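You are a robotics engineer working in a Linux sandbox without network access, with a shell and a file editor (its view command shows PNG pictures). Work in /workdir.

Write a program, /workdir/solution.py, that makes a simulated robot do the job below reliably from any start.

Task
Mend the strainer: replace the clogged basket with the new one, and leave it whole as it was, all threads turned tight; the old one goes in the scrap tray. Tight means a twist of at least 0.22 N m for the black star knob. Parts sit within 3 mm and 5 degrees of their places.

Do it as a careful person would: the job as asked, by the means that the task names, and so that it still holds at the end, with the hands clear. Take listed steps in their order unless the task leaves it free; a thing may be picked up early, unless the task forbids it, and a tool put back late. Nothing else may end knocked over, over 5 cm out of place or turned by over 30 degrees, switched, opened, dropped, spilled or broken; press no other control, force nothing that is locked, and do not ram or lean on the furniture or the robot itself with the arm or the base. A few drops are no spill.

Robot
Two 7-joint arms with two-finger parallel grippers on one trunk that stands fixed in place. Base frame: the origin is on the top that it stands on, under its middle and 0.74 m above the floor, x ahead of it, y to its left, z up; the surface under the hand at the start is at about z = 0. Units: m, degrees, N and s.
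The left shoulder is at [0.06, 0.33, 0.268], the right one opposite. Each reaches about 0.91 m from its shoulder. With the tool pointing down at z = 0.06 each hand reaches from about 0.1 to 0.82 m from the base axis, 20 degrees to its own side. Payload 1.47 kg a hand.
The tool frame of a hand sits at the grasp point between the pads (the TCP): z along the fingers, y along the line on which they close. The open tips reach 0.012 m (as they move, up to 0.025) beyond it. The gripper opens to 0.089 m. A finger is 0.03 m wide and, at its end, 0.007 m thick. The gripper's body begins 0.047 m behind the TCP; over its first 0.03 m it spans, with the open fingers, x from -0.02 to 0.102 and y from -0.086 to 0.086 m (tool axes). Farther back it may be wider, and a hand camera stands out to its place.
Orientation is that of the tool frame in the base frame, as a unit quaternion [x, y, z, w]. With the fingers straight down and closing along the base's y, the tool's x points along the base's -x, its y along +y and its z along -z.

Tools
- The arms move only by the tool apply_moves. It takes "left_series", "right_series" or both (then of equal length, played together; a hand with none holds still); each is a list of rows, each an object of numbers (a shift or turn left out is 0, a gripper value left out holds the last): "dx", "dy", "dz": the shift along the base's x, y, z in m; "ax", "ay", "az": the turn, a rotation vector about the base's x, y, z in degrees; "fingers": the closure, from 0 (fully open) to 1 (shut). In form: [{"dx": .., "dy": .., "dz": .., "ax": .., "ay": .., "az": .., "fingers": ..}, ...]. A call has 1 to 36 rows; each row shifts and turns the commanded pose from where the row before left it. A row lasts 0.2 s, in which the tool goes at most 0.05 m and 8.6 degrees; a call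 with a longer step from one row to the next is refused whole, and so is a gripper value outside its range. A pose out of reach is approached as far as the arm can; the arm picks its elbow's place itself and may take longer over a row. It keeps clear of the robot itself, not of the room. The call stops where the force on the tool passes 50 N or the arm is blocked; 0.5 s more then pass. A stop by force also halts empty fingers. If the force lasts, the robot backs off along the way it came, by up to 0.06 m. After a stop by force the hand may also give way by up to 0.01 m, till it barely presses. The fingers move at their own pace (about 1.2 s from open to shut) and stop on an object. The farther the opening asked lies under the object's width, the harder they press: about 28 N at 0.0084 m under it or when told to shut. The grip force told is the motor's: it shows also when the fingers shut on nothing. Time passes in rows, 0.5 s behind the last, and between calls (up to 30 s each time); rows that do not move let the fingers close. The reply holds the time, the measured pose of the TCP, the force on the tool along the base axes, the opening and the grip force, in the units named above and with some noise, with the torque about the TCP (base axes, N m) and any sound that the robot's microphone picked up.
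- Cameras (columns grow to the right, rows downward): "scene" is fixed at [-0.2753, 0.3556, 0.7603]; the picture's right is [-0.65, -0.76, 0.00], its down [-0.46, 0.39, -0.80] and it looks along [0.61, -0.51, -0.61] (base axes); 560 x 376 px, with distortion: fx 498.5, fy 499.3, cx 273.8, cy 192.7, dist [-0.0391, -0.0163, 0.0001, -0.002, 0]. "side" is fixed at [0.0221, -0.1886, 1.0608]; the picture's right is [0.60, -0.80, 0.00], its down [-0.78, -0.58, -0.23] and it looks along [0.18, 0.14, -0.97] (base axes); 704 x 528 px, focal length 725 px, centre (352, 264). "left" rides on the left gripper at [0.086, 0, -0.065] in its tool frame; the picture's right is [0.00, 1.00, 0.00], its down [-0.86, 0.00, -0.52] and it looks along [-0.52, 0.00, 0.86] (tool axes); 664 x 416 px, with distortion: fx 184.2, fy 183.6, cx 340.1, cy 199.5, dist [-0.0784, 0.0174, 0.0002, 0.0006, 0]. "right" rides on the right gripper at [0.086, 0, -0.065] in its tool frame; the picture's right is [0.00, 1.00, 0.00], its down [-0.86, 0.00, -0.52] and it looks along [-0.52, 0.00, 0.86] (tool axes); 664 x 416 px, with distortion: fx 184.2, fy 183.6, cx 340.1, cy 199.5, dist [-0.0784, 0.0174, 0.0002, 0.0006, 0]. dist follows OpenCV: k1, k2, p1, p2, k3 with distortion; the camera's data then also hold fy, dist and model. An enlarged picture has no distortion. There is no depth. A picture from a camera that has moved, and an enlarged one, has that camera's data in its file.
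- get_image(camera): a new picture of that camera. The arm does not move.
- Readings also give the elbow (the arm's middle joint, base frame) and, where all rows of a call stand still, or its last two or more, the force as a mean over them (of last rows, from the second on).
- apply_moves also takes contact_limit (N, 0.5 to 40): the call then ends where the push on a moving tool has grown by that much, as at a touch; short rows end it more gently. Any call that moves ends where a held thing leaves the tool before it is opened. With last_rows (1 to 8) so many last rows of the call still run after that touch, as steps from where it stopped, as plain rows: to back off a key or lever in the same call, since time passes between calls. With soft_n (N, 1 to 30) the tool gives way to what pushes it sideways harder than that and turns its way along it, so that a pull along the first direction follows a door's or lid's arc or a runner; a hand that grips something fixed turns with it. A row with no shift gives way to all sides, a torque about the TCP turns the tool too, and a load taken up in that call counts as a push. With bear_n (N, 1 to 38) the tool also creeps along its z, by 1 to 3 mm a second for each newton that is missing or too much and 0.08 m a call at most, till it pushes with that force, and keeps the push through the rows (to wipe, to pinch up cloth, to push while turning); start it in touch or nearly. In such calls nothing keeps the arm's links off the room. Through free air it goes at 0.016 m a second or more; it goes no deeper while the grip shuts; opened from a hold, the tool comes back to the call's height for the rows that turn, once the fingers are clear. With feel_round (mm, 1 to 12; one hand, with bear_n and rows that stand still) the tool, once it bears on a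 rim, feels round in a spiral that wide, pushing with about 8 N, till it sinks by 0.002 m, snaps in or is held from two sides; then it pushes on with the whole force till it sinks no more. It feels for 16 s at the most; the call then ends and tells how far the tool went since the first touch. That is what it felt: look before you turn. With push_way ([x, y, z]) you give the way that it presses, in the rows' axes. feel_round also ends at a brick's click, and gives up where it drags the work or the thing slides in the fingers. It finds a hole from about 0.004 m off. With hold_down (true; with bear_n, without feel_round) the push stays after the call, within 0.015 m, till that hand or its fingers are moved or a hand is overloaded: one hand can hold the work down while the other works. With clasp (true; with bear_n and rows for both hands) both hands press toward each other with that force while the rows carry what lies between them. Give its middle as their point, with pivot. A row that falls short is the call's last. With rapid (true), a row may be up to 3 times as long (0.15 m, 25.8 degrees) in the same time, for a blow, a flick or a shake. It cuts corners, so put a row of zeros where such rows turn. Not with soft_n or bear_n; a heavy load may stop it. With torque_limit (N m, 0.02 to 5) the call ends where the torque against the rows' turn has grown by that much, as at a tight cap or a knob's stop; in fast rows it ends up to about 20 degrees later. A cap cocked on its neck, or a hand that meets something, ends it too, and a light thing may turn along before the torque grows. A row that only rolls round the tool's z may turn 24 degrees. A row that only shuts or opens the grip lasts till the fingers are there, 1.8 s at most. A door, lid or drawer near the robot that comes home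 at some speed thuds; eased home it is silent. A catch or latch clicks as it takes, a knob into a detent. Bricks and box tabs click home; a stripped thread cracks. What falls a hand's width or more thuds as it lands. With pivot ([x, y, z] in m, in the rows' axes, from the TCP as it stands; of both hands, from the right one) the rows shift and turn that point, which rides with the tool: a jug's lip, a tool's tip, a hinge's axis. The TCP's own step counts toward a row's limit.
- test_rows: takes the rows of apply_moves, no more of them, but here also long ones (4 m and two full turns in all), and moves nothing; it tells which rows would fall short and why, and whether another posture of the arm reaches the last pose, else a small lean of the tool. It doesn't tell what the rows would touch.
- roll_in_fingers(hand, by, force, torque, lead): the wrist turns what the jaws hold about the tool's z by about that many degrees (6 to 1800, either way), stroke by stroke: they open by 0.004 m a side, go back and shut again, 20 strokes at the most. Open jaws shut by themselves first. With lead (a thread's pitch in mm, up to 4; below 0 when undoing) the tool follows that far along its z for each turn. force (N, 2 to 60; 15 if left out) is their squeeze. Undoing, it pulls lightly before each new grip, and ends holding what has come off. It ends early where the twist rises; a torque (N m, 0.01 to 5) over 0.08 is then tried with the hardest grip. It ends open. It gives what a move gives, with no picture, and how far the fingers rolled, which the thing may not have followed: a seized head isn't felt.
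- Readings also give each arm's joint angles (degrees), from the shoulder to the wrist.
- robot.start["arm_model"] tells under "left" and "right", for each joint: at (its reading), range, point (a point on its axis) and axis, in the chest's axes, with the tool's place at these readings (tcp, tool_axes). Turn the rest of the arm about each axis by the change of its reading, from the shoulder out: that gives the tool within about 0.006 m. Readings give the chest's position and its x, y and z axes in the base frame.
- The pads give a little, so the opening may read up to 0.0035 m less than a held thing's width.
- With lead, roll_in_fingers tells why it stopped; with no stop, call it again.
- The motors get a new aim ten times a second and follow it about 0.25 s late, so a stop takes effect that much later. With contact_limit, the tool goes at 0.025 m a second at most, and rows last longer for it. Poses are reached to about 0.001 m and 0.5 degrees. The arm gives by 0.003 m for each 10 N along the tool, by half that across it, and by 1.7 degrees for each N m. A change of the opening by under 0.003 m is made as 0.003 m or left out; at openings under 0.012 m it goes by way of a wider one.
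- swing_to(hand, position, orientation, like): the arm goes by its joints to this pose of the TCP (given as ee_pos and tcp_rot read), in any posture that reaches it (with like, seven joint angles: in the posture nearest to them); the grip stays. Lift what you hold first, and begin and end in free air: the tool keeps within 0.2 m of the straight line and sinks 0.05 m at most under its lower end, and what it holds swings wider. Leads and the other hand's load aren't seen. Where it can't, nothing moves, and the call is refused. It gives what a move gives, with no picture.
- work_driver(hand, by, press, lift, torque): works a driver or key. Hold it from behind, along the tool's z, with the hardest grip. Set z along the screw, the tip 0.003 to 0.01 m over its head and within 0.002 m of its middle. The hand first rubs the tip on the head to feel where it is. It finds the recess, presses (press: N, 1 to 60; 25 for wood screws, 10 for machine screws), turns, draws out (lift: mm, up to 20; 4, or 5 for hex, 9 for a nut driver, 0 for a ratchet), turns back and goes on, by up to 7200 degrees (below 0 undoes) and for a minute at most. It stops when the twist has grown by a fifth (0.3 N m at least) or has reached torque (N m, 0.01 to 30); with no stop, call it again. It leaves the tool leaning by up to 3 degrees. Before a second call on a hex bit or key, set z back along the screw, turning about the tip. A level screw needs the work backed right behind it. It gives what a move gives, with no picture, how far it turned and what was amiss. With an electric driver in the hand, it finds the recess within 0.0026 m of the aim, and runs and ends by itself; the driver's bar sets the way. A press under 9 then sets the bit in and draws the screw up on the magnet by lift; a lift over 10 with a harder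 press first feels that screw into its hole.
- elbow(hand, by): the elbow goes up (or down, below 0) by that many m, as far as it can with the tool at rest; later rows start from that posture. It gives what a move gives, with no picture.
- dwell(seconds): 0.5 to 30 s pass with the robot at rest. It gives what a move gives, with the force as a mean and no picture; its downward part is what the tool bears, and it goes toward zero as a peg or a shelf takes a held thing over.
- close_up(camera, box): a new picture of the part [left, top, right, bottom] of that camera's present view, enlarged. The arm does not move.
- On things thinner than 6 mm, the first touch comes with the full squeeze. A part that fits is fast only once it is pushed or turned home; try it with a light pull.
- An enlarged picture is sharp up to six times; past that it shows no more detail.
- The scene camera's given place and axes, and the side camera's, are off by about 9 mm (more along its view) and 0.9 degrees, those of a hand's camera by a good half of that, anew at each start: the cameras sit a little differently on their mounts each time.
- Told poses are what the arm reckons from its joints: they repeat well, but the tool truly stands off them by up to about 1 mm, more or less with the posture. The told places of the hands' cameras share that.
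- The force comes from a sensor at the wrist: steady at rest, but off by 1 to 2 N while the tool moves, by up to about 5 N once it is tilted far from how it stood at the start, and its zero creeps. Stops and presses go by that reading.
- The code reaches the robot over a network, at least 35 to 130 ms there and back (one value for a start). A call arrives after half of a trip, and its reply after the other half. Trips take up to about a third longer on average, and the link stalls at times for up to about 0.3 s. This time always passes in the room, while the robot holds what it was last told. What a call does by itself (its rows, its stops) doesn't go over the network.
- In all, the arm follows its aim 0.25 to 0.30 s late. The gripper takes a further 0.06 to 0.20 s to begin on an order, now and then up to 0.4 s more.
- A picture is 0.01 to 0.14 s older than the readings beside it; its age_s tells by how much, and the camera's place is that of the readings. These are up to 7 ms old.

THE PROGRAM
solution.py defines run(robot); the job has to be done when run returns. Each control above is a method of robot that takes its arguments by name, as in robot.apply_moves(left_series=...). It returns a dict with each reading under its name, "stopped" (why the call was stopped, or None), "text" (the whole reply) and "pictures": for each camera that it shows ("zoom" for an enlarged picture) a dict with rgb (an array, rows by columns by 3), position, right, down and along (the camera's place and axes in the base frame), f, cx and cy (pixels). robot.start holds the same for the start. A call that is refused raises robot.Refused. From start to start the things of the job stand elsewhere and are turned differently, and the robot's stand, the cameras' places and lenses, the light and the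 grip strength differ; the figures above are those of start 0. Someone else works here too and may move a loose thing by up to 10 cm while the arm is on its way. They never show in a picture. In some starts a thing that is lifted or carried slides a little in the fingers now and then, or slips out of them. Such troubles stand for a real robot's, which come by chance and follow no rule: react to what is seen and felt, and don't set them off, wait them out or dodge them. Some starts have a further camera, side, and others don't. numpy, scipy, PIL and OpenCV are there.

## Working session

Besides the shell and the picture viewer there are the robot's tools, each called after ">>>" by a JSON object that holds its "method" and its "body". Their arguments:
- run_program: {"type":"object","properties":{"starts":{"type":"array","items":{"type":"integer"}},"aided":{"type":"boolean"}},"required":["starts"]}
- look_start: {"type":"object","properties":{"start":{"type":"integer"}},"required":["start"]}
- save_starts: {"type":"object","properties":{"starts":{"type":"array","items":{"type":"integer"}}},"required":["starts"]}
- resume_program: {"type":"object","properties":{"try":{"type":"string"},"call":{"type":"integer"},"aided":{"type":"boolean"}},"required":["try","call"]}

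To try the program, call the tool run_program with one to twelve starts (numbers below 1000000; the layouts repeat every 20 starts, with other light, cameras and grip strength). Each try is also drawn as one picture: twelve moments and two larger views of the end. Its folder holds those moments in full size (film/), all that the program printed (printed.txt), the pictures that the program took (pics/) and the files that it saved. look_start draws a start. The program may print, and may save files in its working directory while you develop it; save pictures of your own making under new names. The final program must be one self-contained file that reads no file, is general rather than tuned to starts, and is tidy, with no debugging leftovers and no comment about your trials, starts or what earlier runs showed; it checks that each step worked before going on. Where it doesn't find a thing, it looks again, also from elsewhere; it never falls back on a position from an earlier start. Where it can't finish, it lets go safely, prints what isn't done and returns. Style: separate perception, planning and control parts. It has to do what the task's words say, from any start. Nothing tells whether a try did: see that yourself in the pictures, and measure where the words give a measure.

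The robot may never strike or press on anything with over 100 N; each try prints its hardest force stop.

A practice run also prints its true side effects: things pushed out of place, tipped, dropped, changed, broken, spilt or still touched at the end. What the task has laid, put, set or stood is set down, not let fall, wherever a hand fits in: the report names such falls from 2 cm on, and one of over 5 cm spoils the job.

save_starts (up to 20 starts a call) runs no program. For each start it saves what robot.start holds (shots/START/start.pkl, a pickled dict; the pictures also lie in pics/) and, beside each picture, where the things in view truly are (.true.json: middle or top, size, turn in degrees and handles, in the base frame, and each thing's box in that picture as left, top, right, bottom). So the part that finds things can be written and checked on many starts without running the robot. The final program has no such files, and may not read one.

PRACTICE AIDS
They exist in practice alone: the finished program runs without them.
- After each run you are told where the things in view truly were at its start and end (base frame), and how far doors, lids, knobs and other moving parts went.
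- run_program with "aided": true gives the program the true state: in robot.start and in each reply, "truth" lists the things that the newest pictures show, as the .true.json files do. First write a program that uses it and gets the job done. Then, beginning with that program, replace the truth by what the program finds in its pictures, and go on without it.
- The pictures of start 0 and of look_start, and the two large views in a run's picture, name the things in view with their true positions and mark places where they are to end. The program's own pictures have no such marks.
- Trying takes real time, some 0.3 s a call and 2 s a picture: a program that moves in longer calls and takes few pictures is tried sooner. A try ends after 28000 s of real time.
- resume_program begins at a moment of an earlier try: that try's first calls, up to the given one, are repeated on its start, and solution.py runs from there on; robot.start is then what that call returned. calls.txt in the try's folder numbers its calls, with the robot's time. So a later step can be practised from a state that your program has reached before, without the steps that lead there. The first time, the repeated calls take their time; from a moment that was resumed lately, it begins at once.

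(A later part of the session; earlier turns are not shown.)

```bash
cd /workdir; python3 -c "
import pickle,json,glob
for s in range(16,20):
    d=pickle.load(open(f'shots/{s}/start.pkl','rb'))
    print('==',s,list(d['pictures']), d['left_ee_pos'],d['right_ee_pos'],d['chest position'] if 'chest position' in d else '')
    print('  scene',d['pictures']['scene']['position'],d['pictures']['scene']['rgb'].shape,d['pictures']['scene']['f'],'side',d['pictures']['side']['position'],d['pictures']['side']['rgb'].shape,d['pictures']['left']['rgb'].shape,d['pictures']['left']['f'])
    seen={}
    for f in glob.glob(f'shots/{s}/pics/*.true.json'):
        t=json.load(open(f))
        t=t if isinstance(t,list) else t.get('things',t)
        for o in t:
            k=json.dumps({a:b for a,b in o.items() if a!='box'})
            seen[k]=1
    for k in sorted(seen): print('   ',k)
"
mkdir -p v
python3 -c "
import pickle,numpy as np,cv2
for g in range(5):
    rows=[]
    for s in range(4*g,4*g+4):
        d=pickle.load(open(f'shots/{s}/start.pkl','rb'))
        ims=[]
        for c in ['scene','side','left','right']:
            im=d['pictures'][c]['rgb']
            im=cv2.resize(im,(int(im.shape[1]*320/im.shape[0]),320),interpolation=cv2.INTER_AREA)
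            ims.append(im)
        r=np.ascontiguousarray(np.hstack(ims))
        cv2.putText(r,str(s),(5,25),0,1,(255,255,0),2)
        rows.append(r)
    cv2.imwrite(f'v/ov{g}.png',np.vstack(rows)[:,:,::-1])
"
```

```text
== 16 ['scene', 'right', 'left', 'side'] [0.3158, -0.0527, 0.3712] [0.3979, -0.4536, 0.4671] [0.0, -0.0, 0.2682]
  scene [0.6868 0.2757 0.8933] (376, 560, 3) 355.2 side [0.2206 0.6582 0.573 ] (528, 704, 3) (416, 664, 3) 184.2
    {"name": "bell cover", "centre": [0.31, -0.1, 0.098], "size": [0.072, 0.072, 0.108], "yaw": -90.0, "tilt": 0, "foot_top_z": [0.044, 0.152]}
    {"name": "black star knob", "centre": [0.31, -0.036, 0.175], "size": [0.035, 0.035, 0.022], "yaw": -90.0, "tilt": 0, "foot_top_z": [0.164, 0.186]}
    {"name": "black star knob", "centre": [0.31, -0.164, 0.175], "size": [0.035, 0.035, 0.022], "yaw": -90.0, "tilt": 0, "foot_top_z": [0.164, 0.186]}
    {"name": "leaflet", "centre": [0.545, 0.016, 0.133], "size": [0.42, 0.193, 0.265], "yaw": -102.0, "tilt": 0, "foot_top_z": [0.0, 0.265]}
    {"name": "new basket", "centre": [0.355, -0.307, 0.036], "size": [0.046, 0.046, 0.072], "yaw": -128.0, "tilt": 0, "foot_top_z": [0.0, 0.072]}
    {"name": "red-plugged valve body", "centre": [0.124, 0.14, 0.027], "size": [0.076, 0.051, 0.054], "yaw": -77.0, "tilt": 0, "foot_top_z": [0.0, 0.054]}
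    {"name": "scrap tray", "top": [0.33, -0.44, 0.004], "size": [0.144, 0.114], "yaw": -90.0}
    {"name": "yellow clamp bar", "centre": [0.31, -0.1, 0.158], "size": [0.168, 0.03, 0.012], "yaw": -90.0, "tilt": 0, "foot_top_z": [0.152, 0.164]}
== 17 ['scene', 'right', 'left', 'side'] [0.3739, 0.1163, 0.4322] [0.3721, -0.1222, 0.3975] [0.0, 0.0, 0.268]
  scene [ 1.625  -0.7316  1.3198] (376, 560, 3) 498.5 side [ 0.7446 -0.2787  1.0662] (528, 704, 3) (416, 664, 3) 184.2
    {"name": "bell cover", "centre": [0.5, 0.01, 0.098], "size": [0.072, 0.072, 0.108], "yaw": 0.0, "tilt": 0, "foot_top_z": [0.044, 0.152]}
    {"name": "black star knob", "centre": [0.436, 0.01, 0.175], "size": [0.035, 0.035, 0.022], "yaw": 0.0, "tilt": 0, "foot_top_z": [0.164, 0.186]}
    {"name": "black star knob", "centre": [0.564, 0.01, 0.175], "size": [0.035, 0.035, 0.022], "yaw": 0.0, "tilt": 0, "foot_top_z": [0.164, 0.186]}
    {"name": "new basket", "centre": [0.673, -0.096, 0.036], "size": [0.046, 0.046, 0.072], "yaw": 16.0, "tilt": 0, "foot_top_z": [0.0, 0.072]}
    {"name": "red-plugged valve body", "centre": [0.26, -0.176, 0.027], "size": [0.076, 0.051, 0.054], "yaw": 13.0, "tilt": 0, "foot_top_z": [0.0, 0.054]}
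    {"name": "scrap tray", "top": [0.84, 0.03, 0.004], "size": [0.144, 0.114], "yaw": 0.0}
    {"name": "yellow clamp bar", "centre": [0.5, 0.01, 0.158], "size": [0.168, 0.03, 0.012], "yaw": 0.0, "tilt": 0, "foot_top_z": [0.152, 0.164]}
== 18 ['scene', 'right', 'left', 'side'] [0.4625, 0.0179, 0.3818] [0.3373, -0.3171, 0.3872] [0.0001, 0.0, 0.2681]
  scene [-0.1657  0.2235  0.9061] (376, 560, 3) 498.5 side [-0.1035 -0.2058  1.3837] (528, 704, 3) (416, 664, 3) 184.2
    {"name": "bell cover", "centre": [0.26, -0.05, 0.098], "size": [0.072, 0.072, 0.108], "yaw": -90.0, "tilt": 0, "foot_top_z": [0.044, 0.152]}
    {"name": "black star knob", "centre": [0.26, -0.114, 0.175], "size": [0.035, 0.035, 0.022], "yaw": -90.0, "tilt": 0, "foot_top_z": [0.164, 0.186]}
    {"name": "black star knob", "centre": [0.26, 0.014, 0.175], "size": [0.035, 0.035, 0.022], "yaw": -90.0, "tilt": 0, "foot_top_z": [0.164, 0.186]}
    {"name": "leaflet", "centre": [0.612, 0.066, 0.133], "size": [0.42, 0.193, 0.265], "yaw": -82.0, "tilt": 0, "foot_top_z": [0.0, 0.265]}
    {"name": "new basket", "centre": [0.41, -0.129, 0.036], "size": [0.046, 0.046, 0.072], "yaw": 117.0, "tilt": 0, "foot_top_z": [0.0, 0.072]}
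    {"name": "scrap tray", "centre": [0.283, -0.31, 0.02], "size": [0.15, 0.12, 0.04], "yaw": -20.0, "tilt": 0, "foot_top_z": [0.0, 0.04]}
    {"name": "scrap tray", "top": [0.283, -0.31, 0.004], "size": [0.144, 0.114], "yaw": -20.0}
    {"name": "yellow clamp bar", "centre": [0.26, -0.05, 0.158], "size": [0.168, 0.03, 0.012], "yaw": -90.0, "tilt": 0, "foot_top_z": [0.152, 0.164]}
== 19 ['scene', 'right', 'left', 'side'] [0.4008, 0.4794, 0.4708] [0.3185, -0.0346, 0.4708] [-0.0, -0.0001, 0.268]
  scene [-0.1841 -0.202   0.8829] (376, 560, 3) 359.1 side [0.2144 0.3977 1.0635] (528, 704, 3) (416, 664, 3) 184.2
    {"name": "bell cover", "centre": [0.361, 0.205, 0.098], "size": [0.072, 0.072, 0.108], "yaw": -135.0, "tilt": 0, "foot_top_z": [0.044, 0.152]}
    {"name": "black star knob", "centre": [0.315, 0.16, 0.175], "size": [0.035, 0.035, 0.022], "yaw": -135.0, "tilt": 0, "foot_top_z": [0.164, 0.186]}
    {"name": "black star knob", "centre": [0.406, 0.25, 0.175], "size": [0.035, 0.035, 0.022], "yaw": -135.0, "tilt": 0, "foot_top_z": [0.164, 0.186]}
    {"name": "new basket", "centre": [0.301, -0.028, 0.036], "size": [0.046, 0.046, 0.072], "yaw": -168.0, "tilt": 0, "foot_top_z": [0.0, 0.072]}
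    {"name": "scrap tray", "top": [0.134, -0.05, 0.004], "size": [0.144, 0.114], "yaw": -135.0}
    {"name": "yellow clamp bar", "centre": [0.361, 0.205, 0.158], "size": [0.168, 0.03, 0.012], "yaw": -135.0, "tilt": 0, "foot_top_z": [0.152, 0.164]}
```

View /workdir/v/ov0.png

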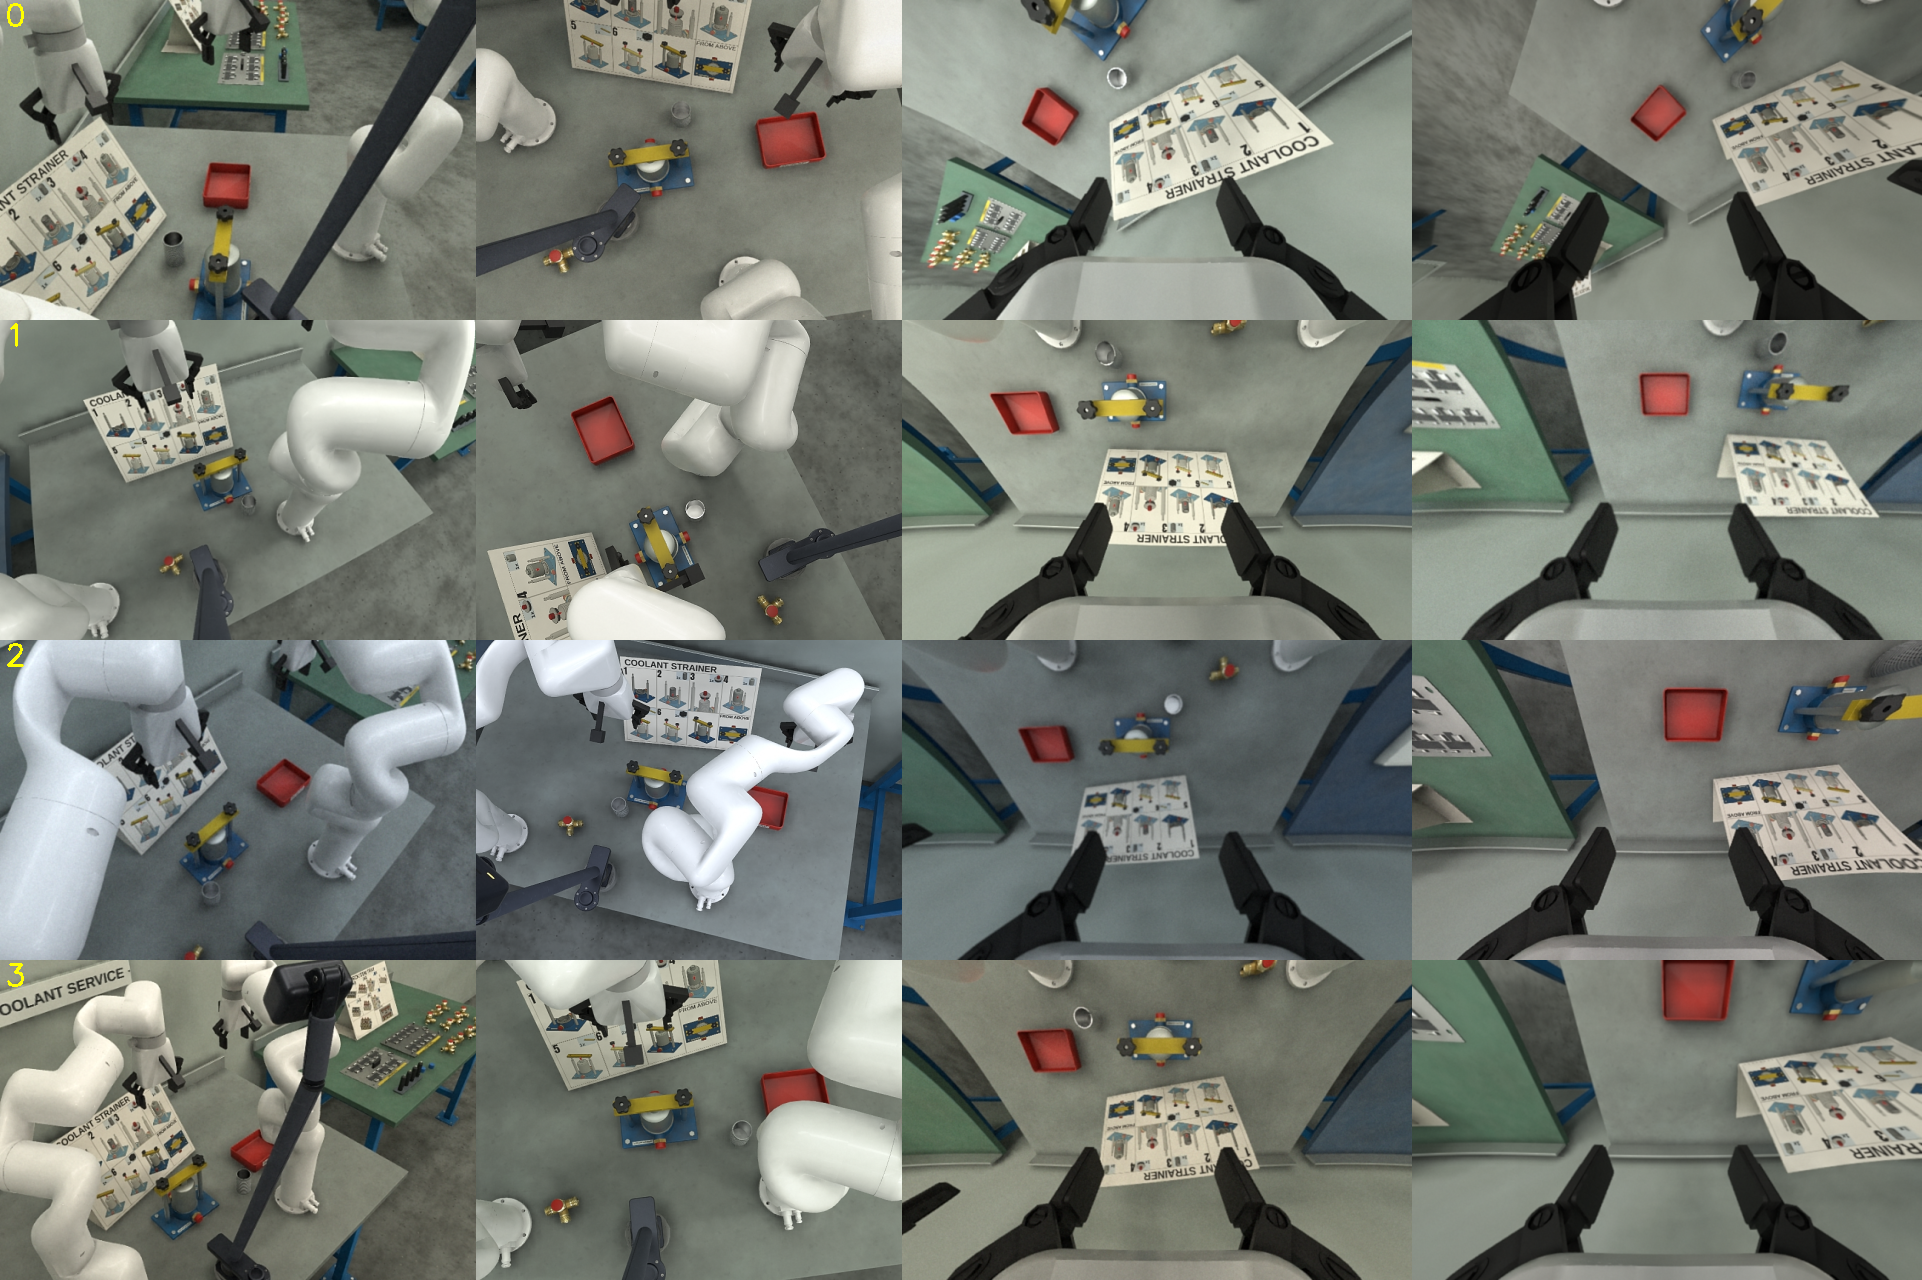

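View /workdir/v/ov1.png

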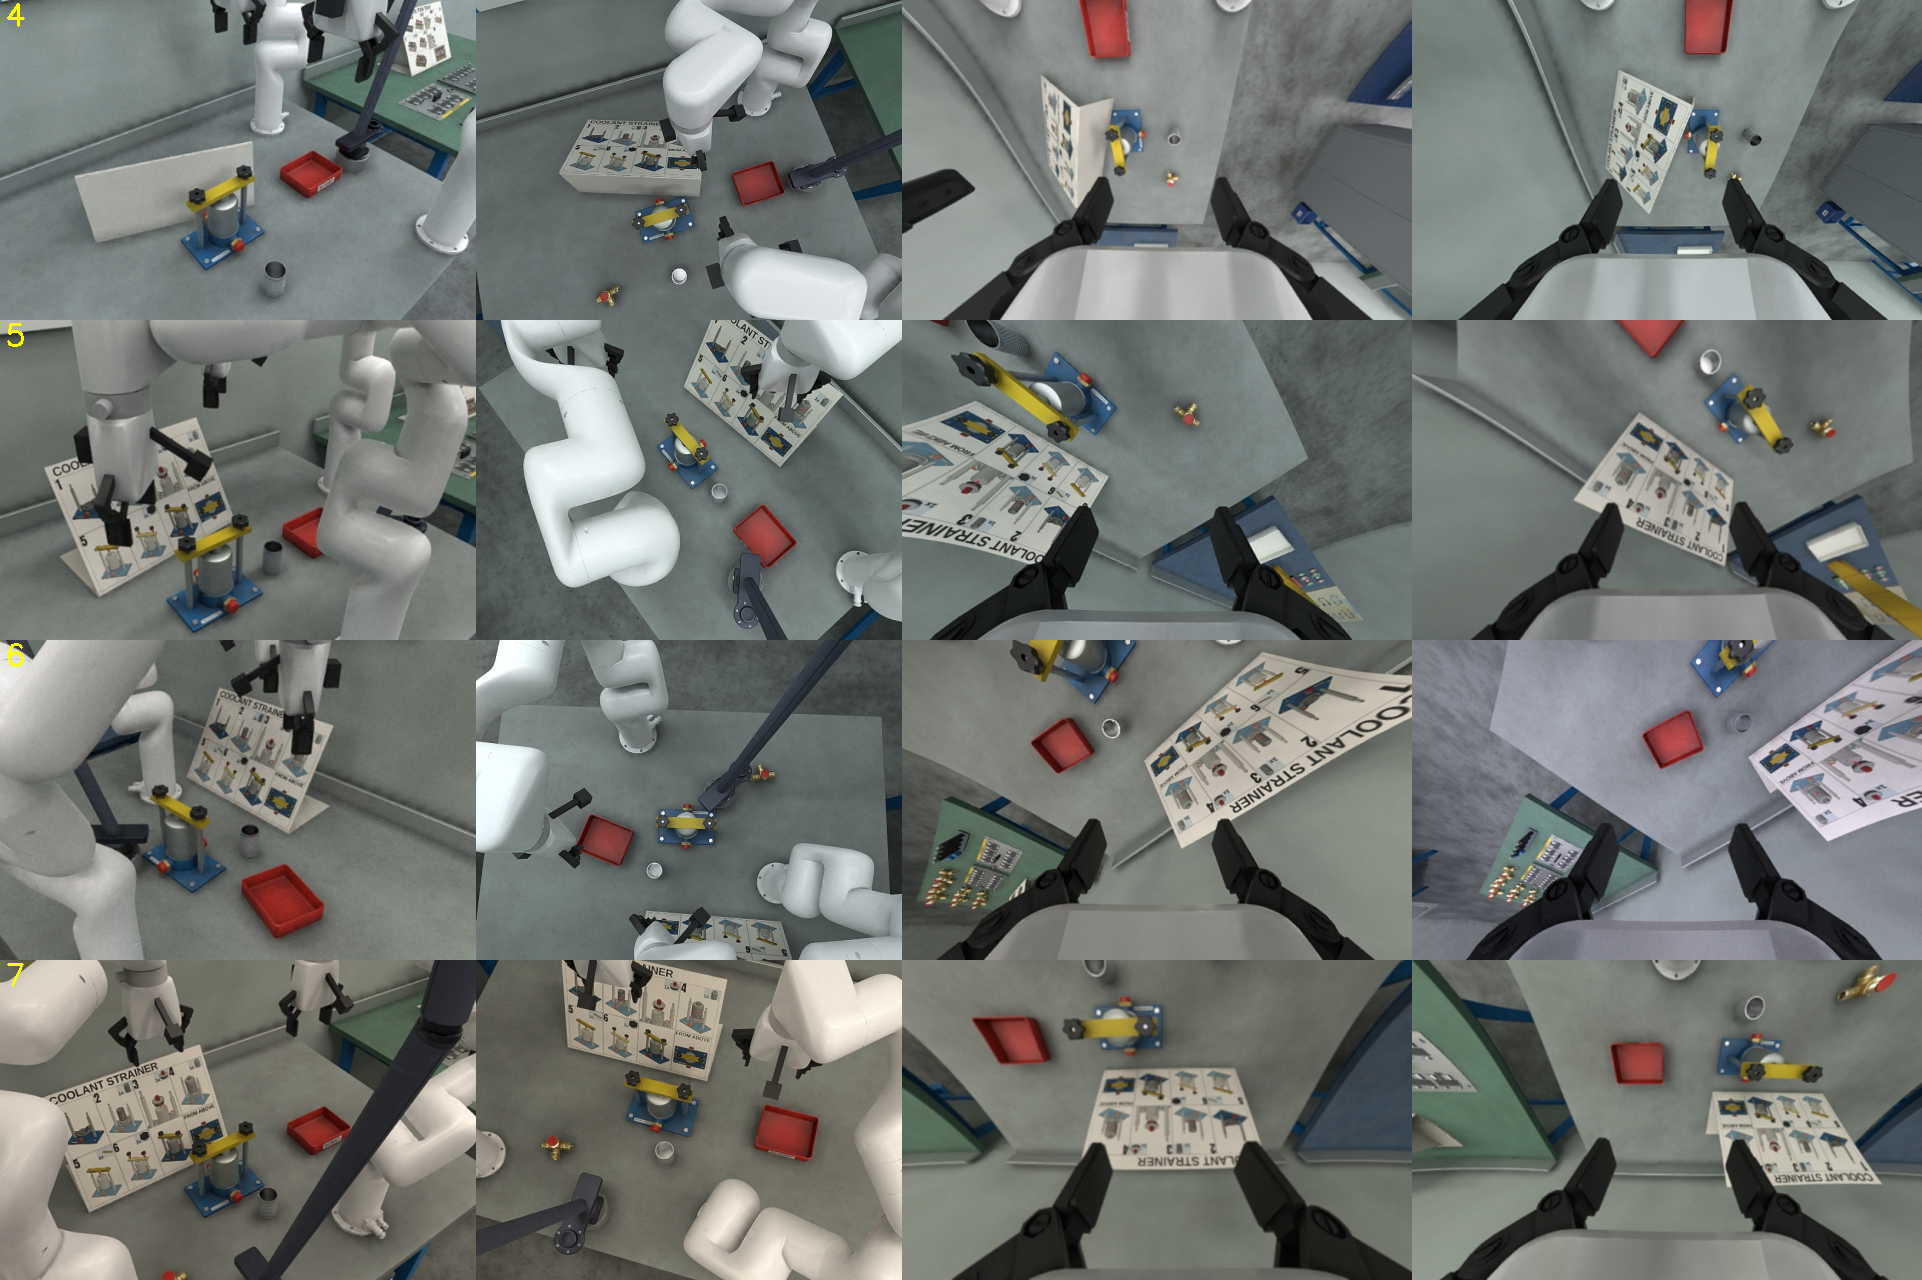

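View /workdir/v/ov2.png

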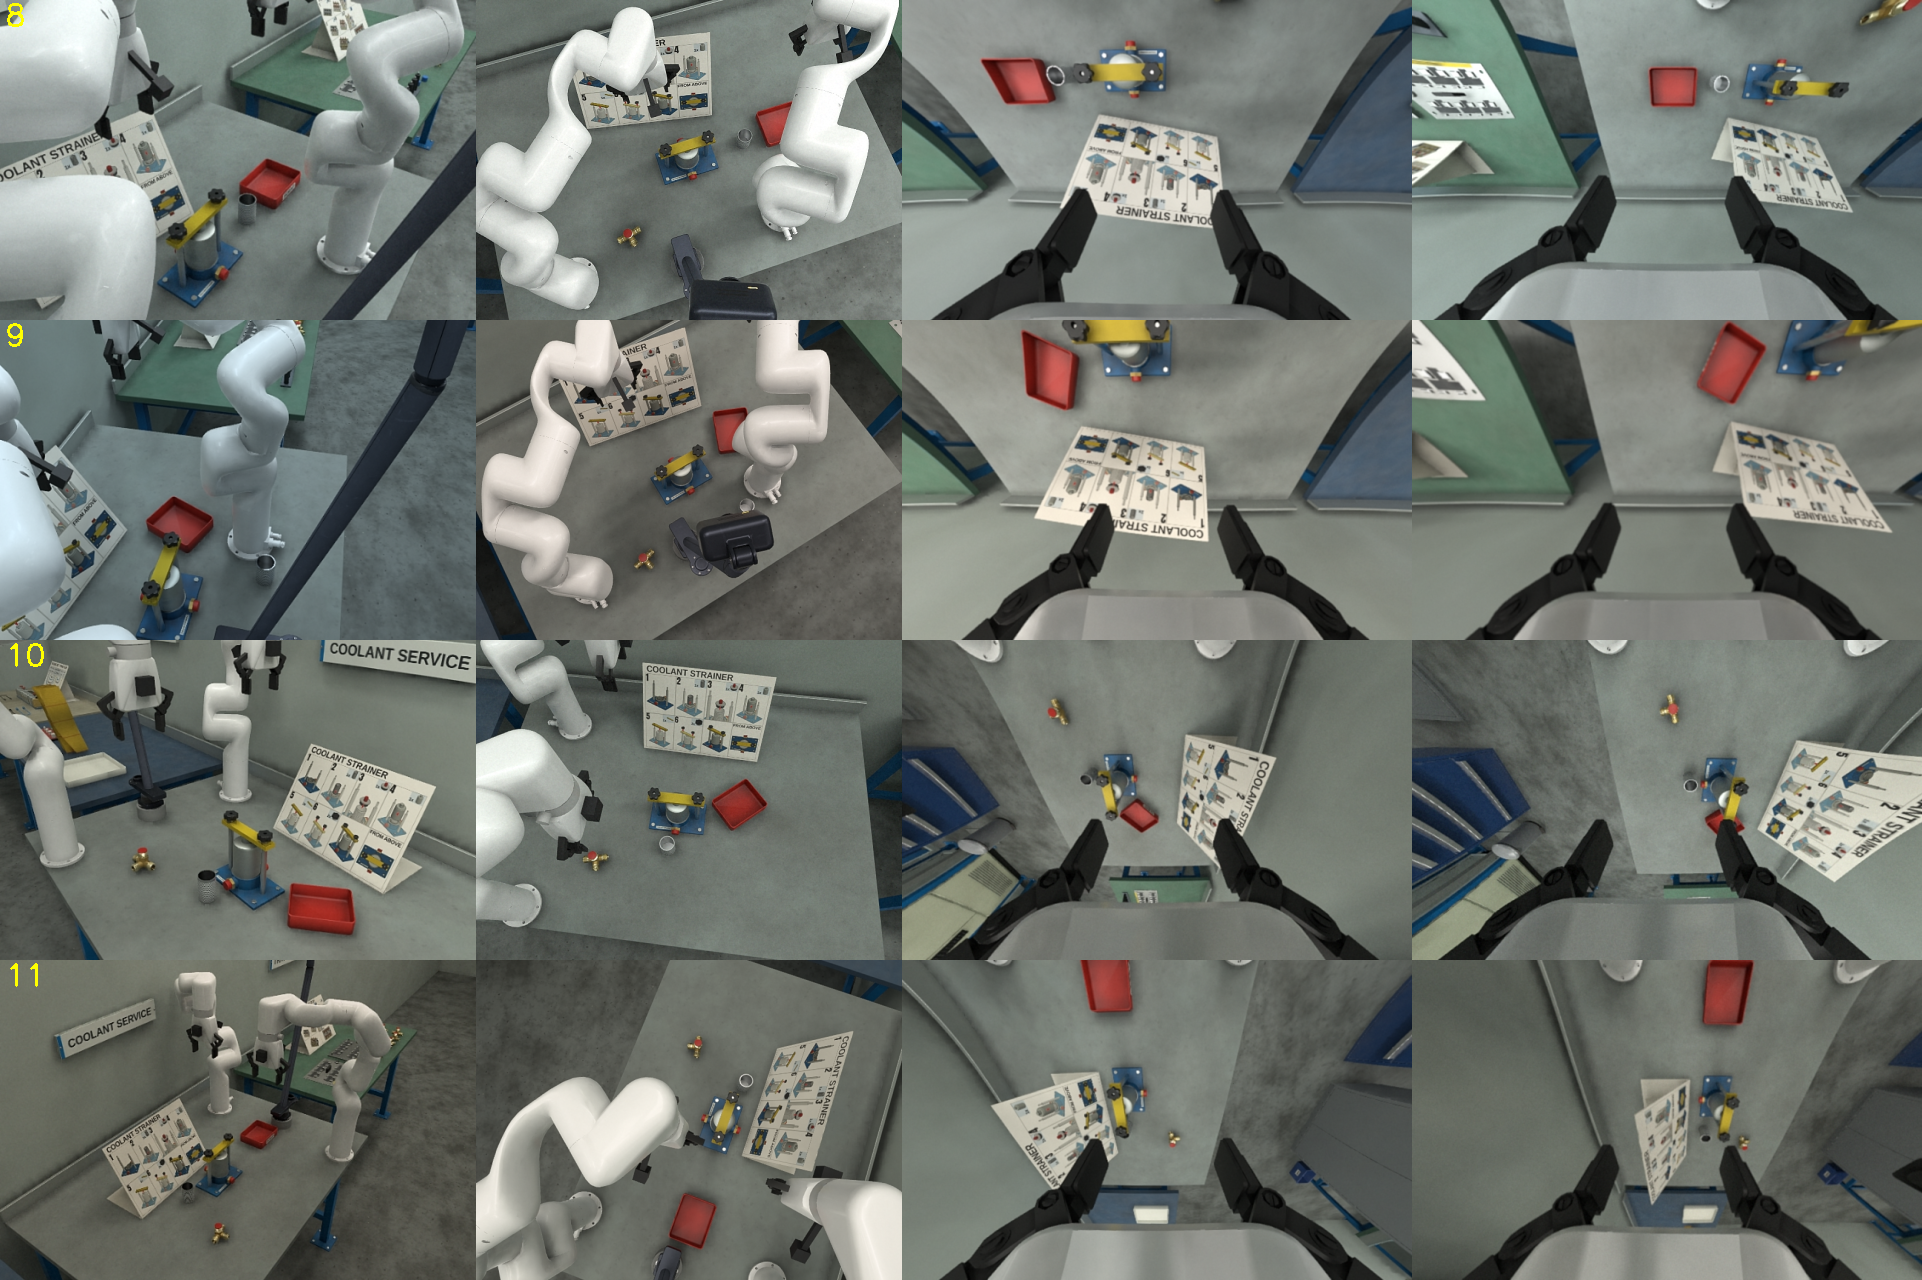

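View /workdir/v/ov3.png

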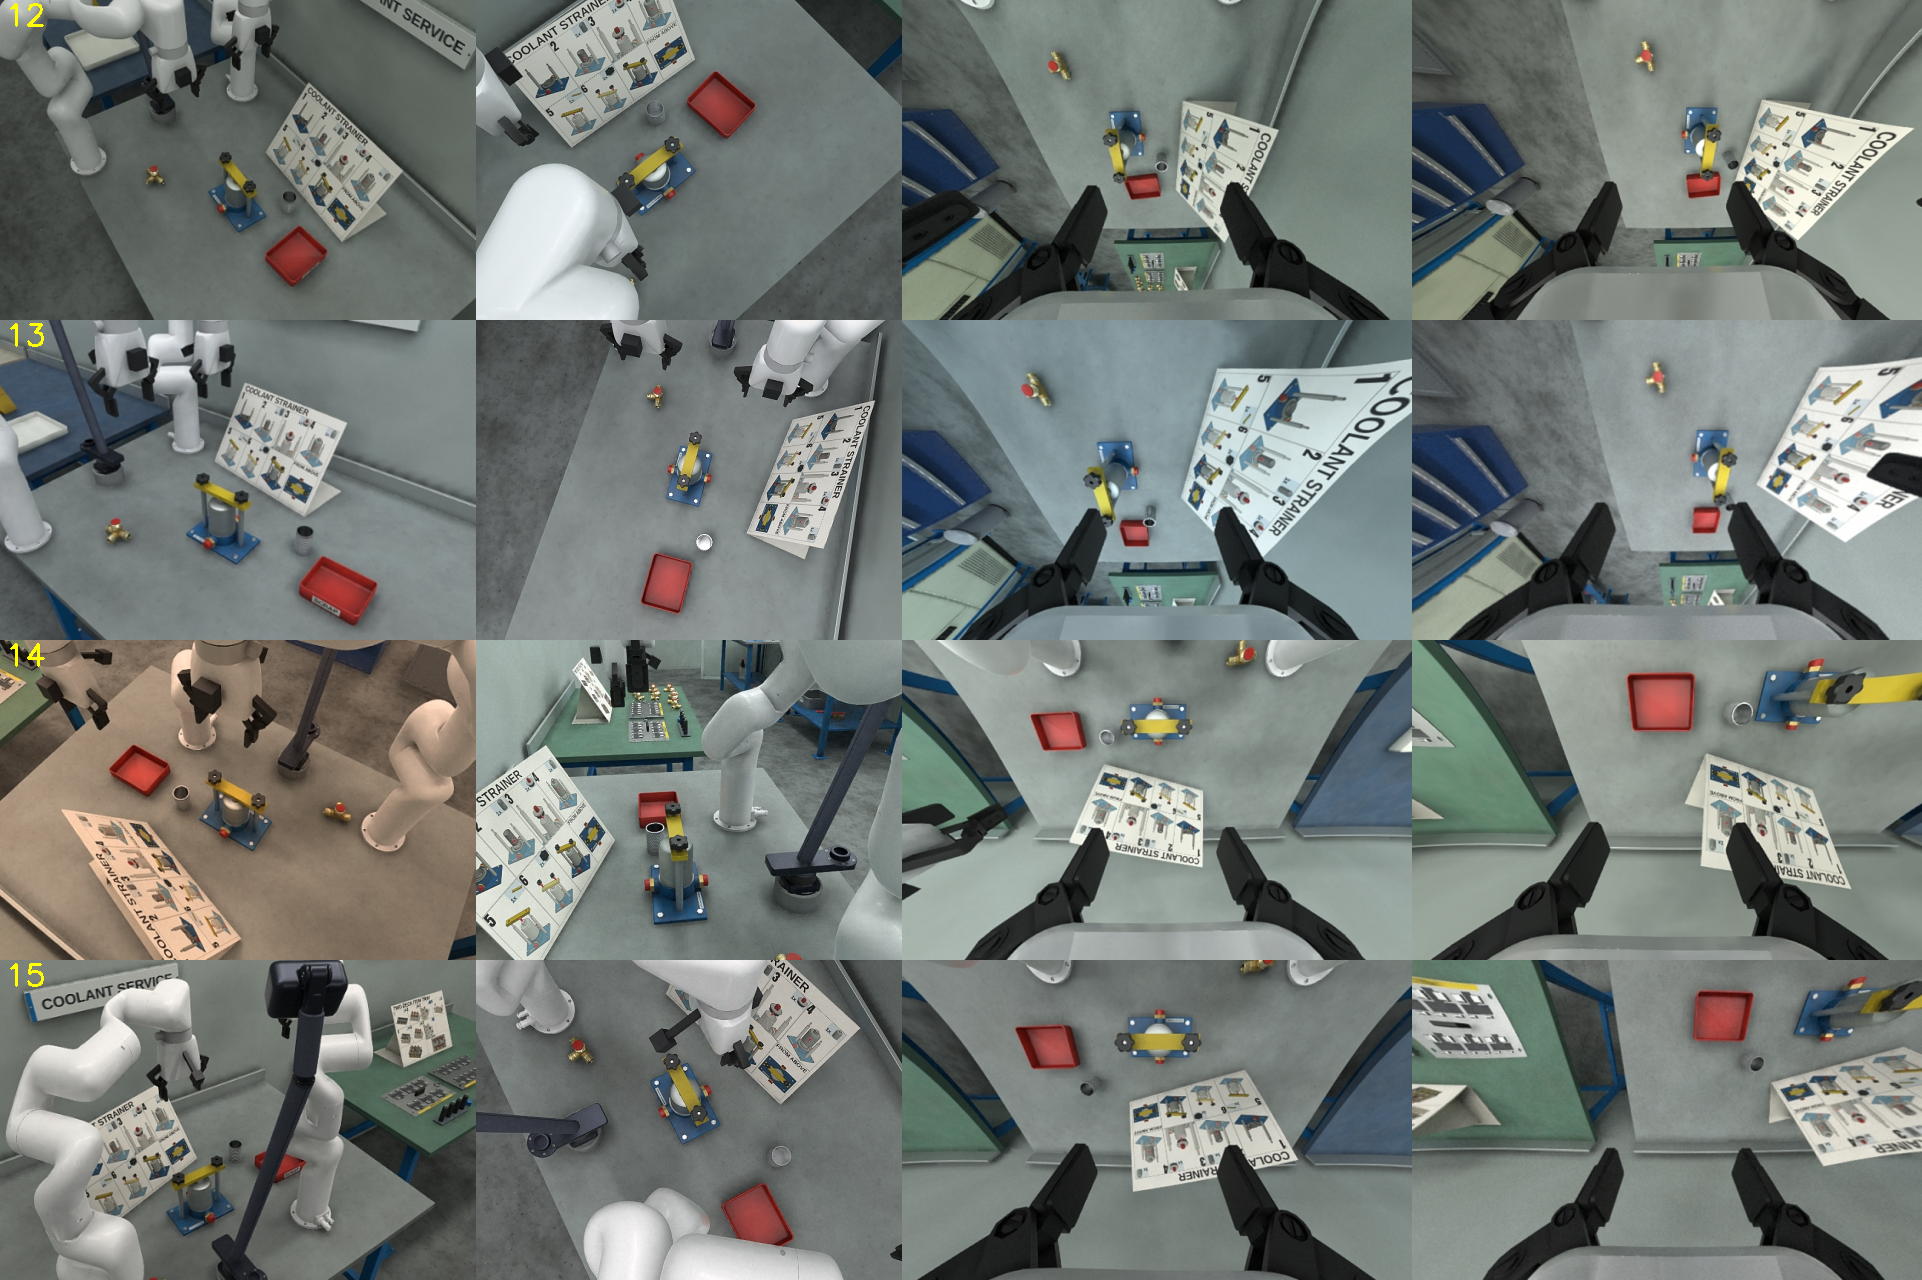

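View /workdir/v/ov4.png

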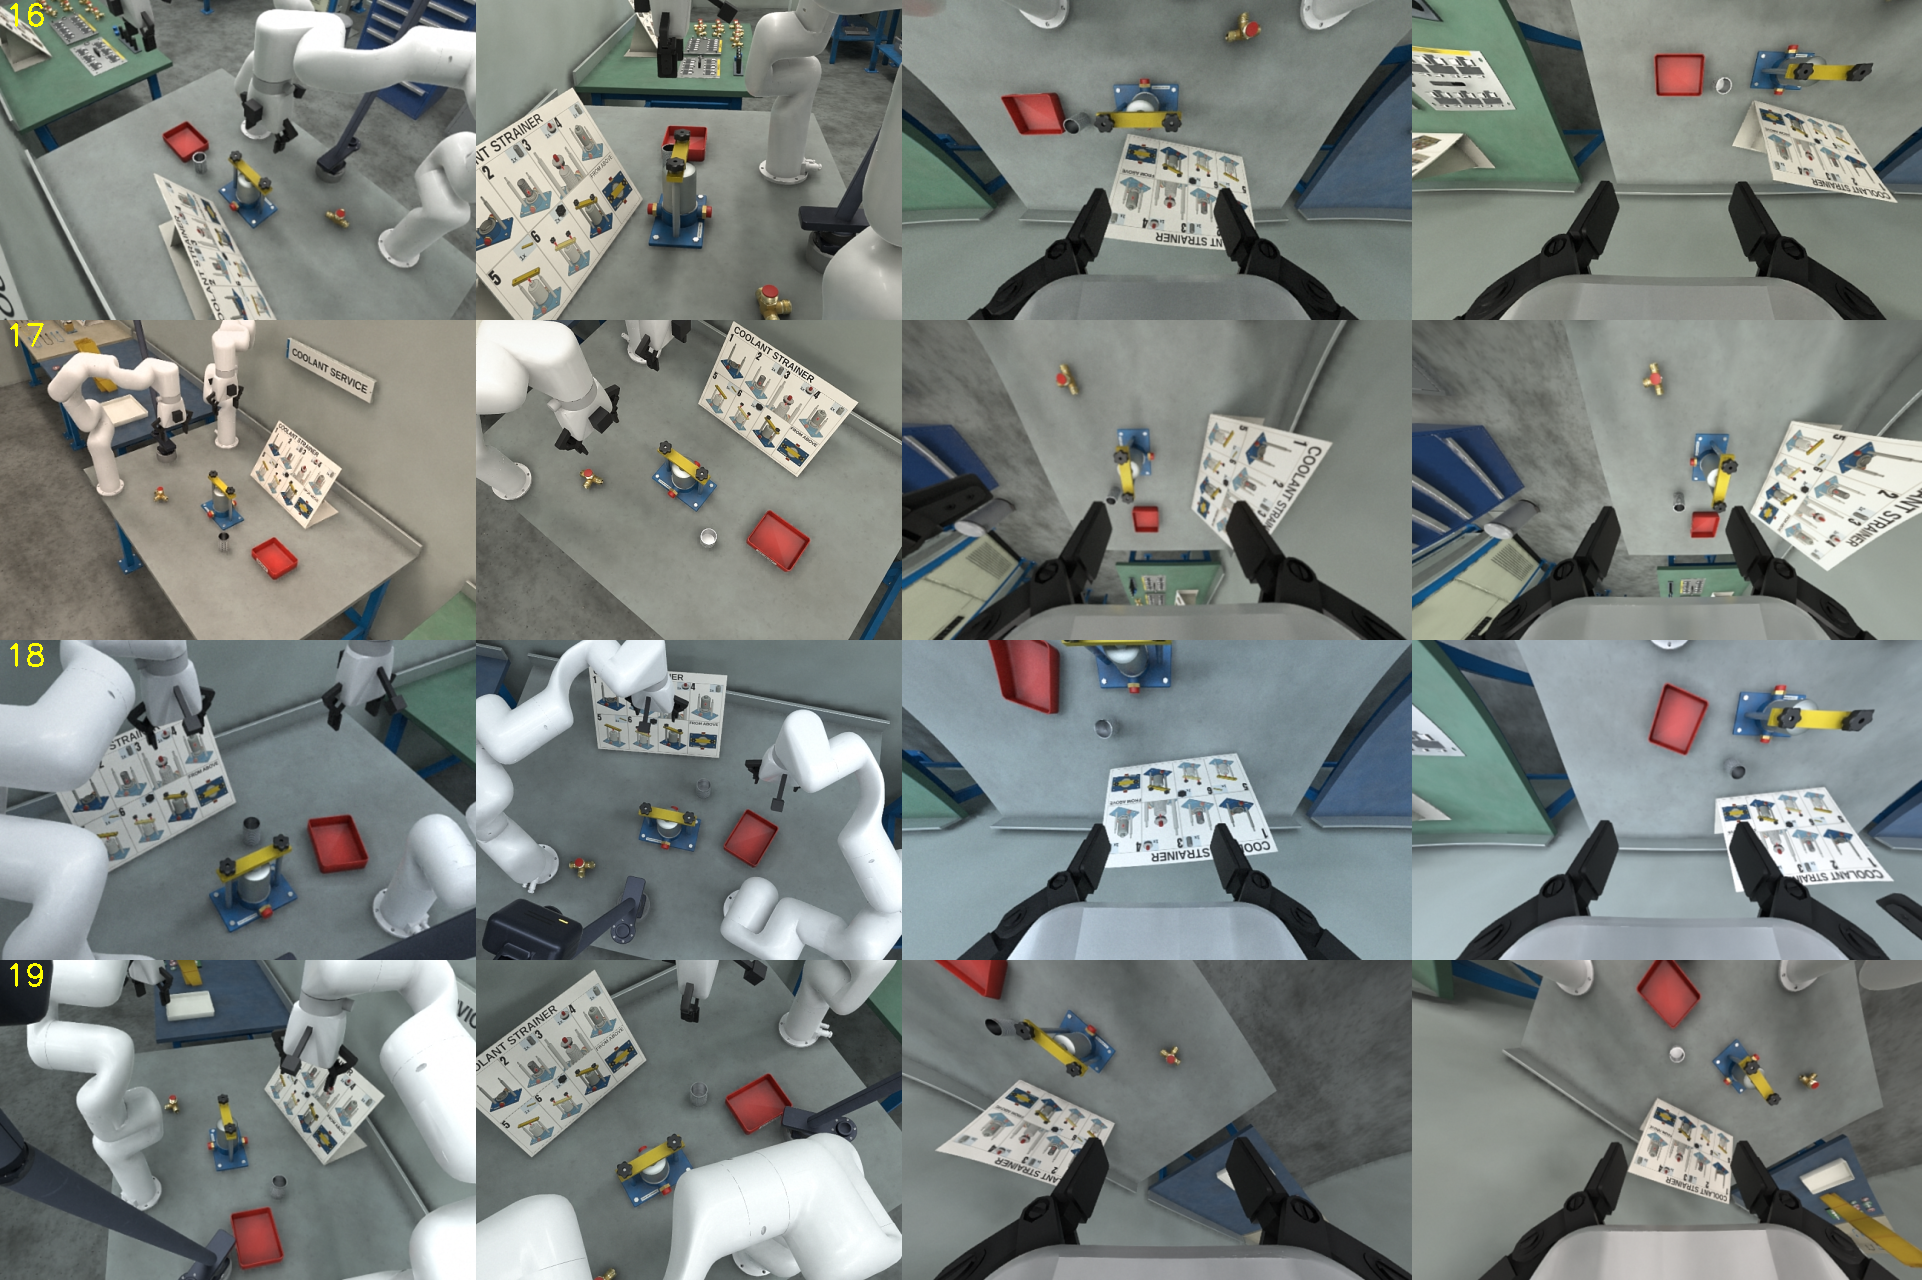

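```bash
cd /workdir; cat > solution.py <<'E'
import numpy as np, cv2
def save(n,r):
    for c,p in r['pictures'].items():
        cv2.imwrite(f'{n}_{c}.png',p['rgb'][:,:,::-1])
        print(n,c,{k:(v if k!='rgb' else v.shape) for k,v in p.items()})
def run(robot):
    print(robot.start.keys())
    print(robot.start.get('truth'))
    print([a for a in dir(robot) if not a.startswith('_')])
    r=robot.close_up(camera='side',box=[265,10,505,210]); save('a',r); print(r['text'])
    r=robot.close_up(camera='side',box=[270,50,390,140]); save('b',r)
    r=robot.close_up(camera='side',box=[380,55,500,145]); save('c',r)
    r=robot.close_up(camera='side',box=[270,120,390,210]); save('d',r)
    r=robot.close_up(camera='side',box=[380,120,500,210]); save('e',r)
    r=robot.close_up(camera='scene',box=[220,180,380,330]); save('f',r)
    r=robot.close_up(camera='scene',box=[320,110,520,300]); save('g',r)
E
```

```text
(no output)
```

>>> {"method": "run_program", "body": {"starts": [10], "aided": true}}

```text
start 10: the program ran to its end; ended at 1 s after 7 calls; force stops 0; side effects: none; picture: runs/002_start10/film.png
truly, at the start (base frame, m): new basket middle [0.483, -0.104, 0.036], turned 118.0 degrees; bell cover middle [0.5, 0.01, 0.098], turned 0.0 degrees; yellow clamp bar middle [0.5, 0.01, 0.158], turned 0.0 degrees; black star knob middle [0.436, 0.01, 0.175], turned 0.0 degrees; black star knob middle [0.564, 0.01, 0.175], turned 0.0 degrees; scrap tray top [0.701, 0.071, 0.004], turned -139.0 degrees; red-plugged valve body middle [0.26, -0.176, 0.027], turned 13.0 degrees
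truly, at the end (base frame, m): new basket middle [0.483, -0.104, 0.036], turned 118.0 degrees; bell cover middle [0.5, 0.01, 0.098], turned 0.0 degrees; yellow clamp bar middle [0.5, 0.01, 0.158], turned 0.0 degrees; black star knob middle [0.436, 0.01, 0.175], turned 0.0 degrees; black star knob middle [0.564, 0.01, 0.175], turned 0.0 degrees; scrap tray top [0.701, 0.071, 0.004], turned -139.0 degrees; red-plugged valve body middle [0.26, -0.176, 0.027], turned 13.0 degrees
w': 0.0, 'tilt': 0, 'foot_top_z': [0.152, 0.164]}, {'name': 'black star knob', 'centre': [0.436, 0.01, 0.175], 'size': [0.035, 0.035, 0.022], 'yaw': 0.0, 'tilt': 0, 'foot_top_z': [0.164, 0.186]}, {'name': 'black star knob', 'centre': [0.564, 0.01, 0.175], 'size': [0.035, 0.035, 0.022], 'yaw': 0.0, 'tilt': 0, 'foot_top_z': [0.164, 0.186]}, {'name': 'scrap tray', 'top': [0.701, 0.071, 0.004], 'size': [0.144, 0.114], 'yaw': -139.0}, {'name': 'red-plugged valve body', 'centre': [0.26, -0.176, 0.027], 'size': [0.076, 0.051, 0.054], 'yaw': 13.0, 'tilt': 0, 'foot_top_z': [0.0, 0.054]}]
['Refused', 'start']
a zoom {'position': array([ 0.5831, -0.3521,  1.027 ]), 'right': array([0.9936, 0.1128, 0.    ]), 'down': array([ 0.104 , -0.9161, -0.3872]), 'along': array([-0.0437,  0.3848, -0.922 ]), 'f': 1394.0, 'cx': 264.9, 'cy': 670.6, 'age_s': 0.022, 'rgb': (528, 704, 3)}
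2.64 times; it has an f, cx and cy of its own
b zoom {'position': array([ 0.5831, -0.3521,  1.027 ]), 'right': array([0.9936, 0.1128, 0.    ]), 'down': array([ 0.104 , -0.9161, -0.3872]), 'along': array([-0.0437,  0.3848, -0.922 ]), 'f': 3097.8, 'cx': 481.1, 'cy': 1255.5, 'age_s': 0.033, 'rgb': (528, 704, 3)}
c zoom {'position': array([ 0.5831, -0.3521,  1.027 ]), 'right': array([0.9936, 0.1128, 0.    ]), 'down': array([ 0.104 , -0.9161, -0.3872]), 'along': array([-0.0437,  0.3848, -0.922 ]), 'f': 3097.8, 'cx': -164.3, 'cy': 1226.1, 'age_s': 0.03, 'rgb': (528, 704, 3)}
d zoom {'position': array([ 0.5831, -0.3521,  1.027 ]), 'right': array([0.9936, 0.1128, 0.    ]), 'down': array([ 0.104 , -0.9161, -0.3872]), 'along': array([-0.0437,  0.3848, -0.922 ]), 'f': 3097.8, 'cx': 481.1, 'cy': 844.8, 'age_s': 0.04, 'rgb': (528, 704, 3)}
e zoom {'position': array([ 0.5831, -0.3521,  1.027 ]), 'right': array([0.9936, 0.1128, 0.    ]), 'down': array([ 0.104 , -0.9161, -0.3872]), 'along': array([-0.0437,  0.3848, -0.922 ]), 'f': 3097.8, 'cx': -164.3, 'cy': 844.8, 'age_s': 0.041, 'rgb': (528, 704, 3)}
f zoom {'position': array([ 1.1176, -0.5367,  0.6534]), 'right': array([0.6347, 0.7728, 0.    ]), 'down': array([ 0.3564, -0.2928, -0.8873]), 'along': array([-0.6856,  0.5632, -0.4613]), 'f': 1156.5, 'cx': 213.6, 'cy': 31.5, 'age_s': 0.043, 'rgb': (375, 560, 3)}
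g zoom {'position': array([ 1.1176, -0.5367,  0.6534]), 'right': array([0.6347, 0.7728, 0.    ]), 'down': array([ 0.3564, -0.2928, -0.8873]), 'along': array([-0.6856,  0.5632, -0.4613]), 'f': 903.2, 'cx': -9.2, 'cy': 163.3, 'age_s': 0.043, 'rgb': (375, 560, 3)}
```

```bash
cd /workdir; ls runs/002_start10 runs/002_start10/pics; head -c 1500 runs/002_start10/printed.txt; cd runs/002_start10; python3 -c "
import cv2,numpy as np
r=lambda n:cv2.imread(n+'_zoom.png')
cv2.imwrite('/workdir/v/leaf.png',np.vstack([np.hstack([r('b'),r('c')]),np.hstack([r('d'),r('e')])]))
cv2.imwrite('/workdir/v/leaf2.png',np.hstack([r('f'),r('g')]))
"
```

```text
runs/002_start10:
a_zoom.png
b_zoom.png
c_zoom.png
calls.txt
d_zoom.png
e_zoom.png
f_zoom.png
film
film.png
g_zoom.png
pics
printed.txt
solution.py

runs/002_start10/pics:
000_left.json
000_left.png
000_right.json
000_right.png
000_scene.json
000_scene.png
000_side.json
000_side.png
001_zoom.json
001_zoom.png
002_zoom.json
002_zoom.png
003_zoom.json
003_zoom.png
004_zoom.json
004_zoom.png
005_zoom.json
005_zoom.png
006_zoom.json
006_zoom.png
007_zoom.json
007_zoom.png
dict_keys(['stopped', 'text', 'clock', 'left_ee_pos', 'left_tcp_rot', 'left_wrist_force', 'left_torque', 'left_finger_gap', 'left_gripper_force', 'left_joint angles', 'left_elbow', 'right_ee_pos', 'right_tcp_rot', 'right_wrist_force', 'right_torque', 'right_finger_gap', 'right_gripper_force', 'right_joint angles', 'right_elbow', 'chest position', 'chest axes', 'truth', 'pictures', 'arm_model'])
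[{'name': 'new basket', 'centre': [0.483, -0.104, 0.036], 'size': [0.046, 0.046, 0.072], 'yaw': 118.0, 'tilt': 0, 'foot_top_z': [0.0, 0.072]}, {'name': 'bell cover', 'centre': [0.5, 0.01, 0.098], 'size': [0.072, 0.072, 0.108], 'yaw': 0.0, 'tilt': 0, 'foot_top_z': [0.044, 0.152]}, {'name': 'yellow clamp bar', 'centre': [0.5, 0.01, 0.158], 'size': [0.168, 0.03, 0.012], 'yaw': 0.0, 'tilt': 0, 'foot_top_z': [0.152, 0.164]}, {'name': 'black star knob', 'centre': [0.436, 0.01, 0.175], 'size': [0.035, 0.035, 0.022], 'yaw': 0.0, 'tilt': 0, 'foot_top_z': [0.164, 0.186]}, {'name': 'black star knob', 'centre': [0.564, 0.01, 0.175], 'size': [0.035, 0.035, 0.022], 'yaw': 0.0, 'tilt': 0, 'foot_top_z': [0.164, 0.186]}, {'name': 'scrap tray', 'top': [0.701, 0.071, 0.004], 'size': [0.144, 0.114], 'yaw': -139.0}, {'name': 'red-plugged valve body', 'centre': [0.26, -0.176, 0.027], 'size': [0.076, 0.051, 0.054], 'yaw': 13.0, 'tilt': 0, 'foot_top_z': [0.0, 0.054]}]
['Refused', 'start']
a zoom {'position': array([ 0.5831, -0.3521,  1.027 ]), 'right': array([0.9936, 0.1128, 0.    ]), 'down': array([ 0.104 , 
```

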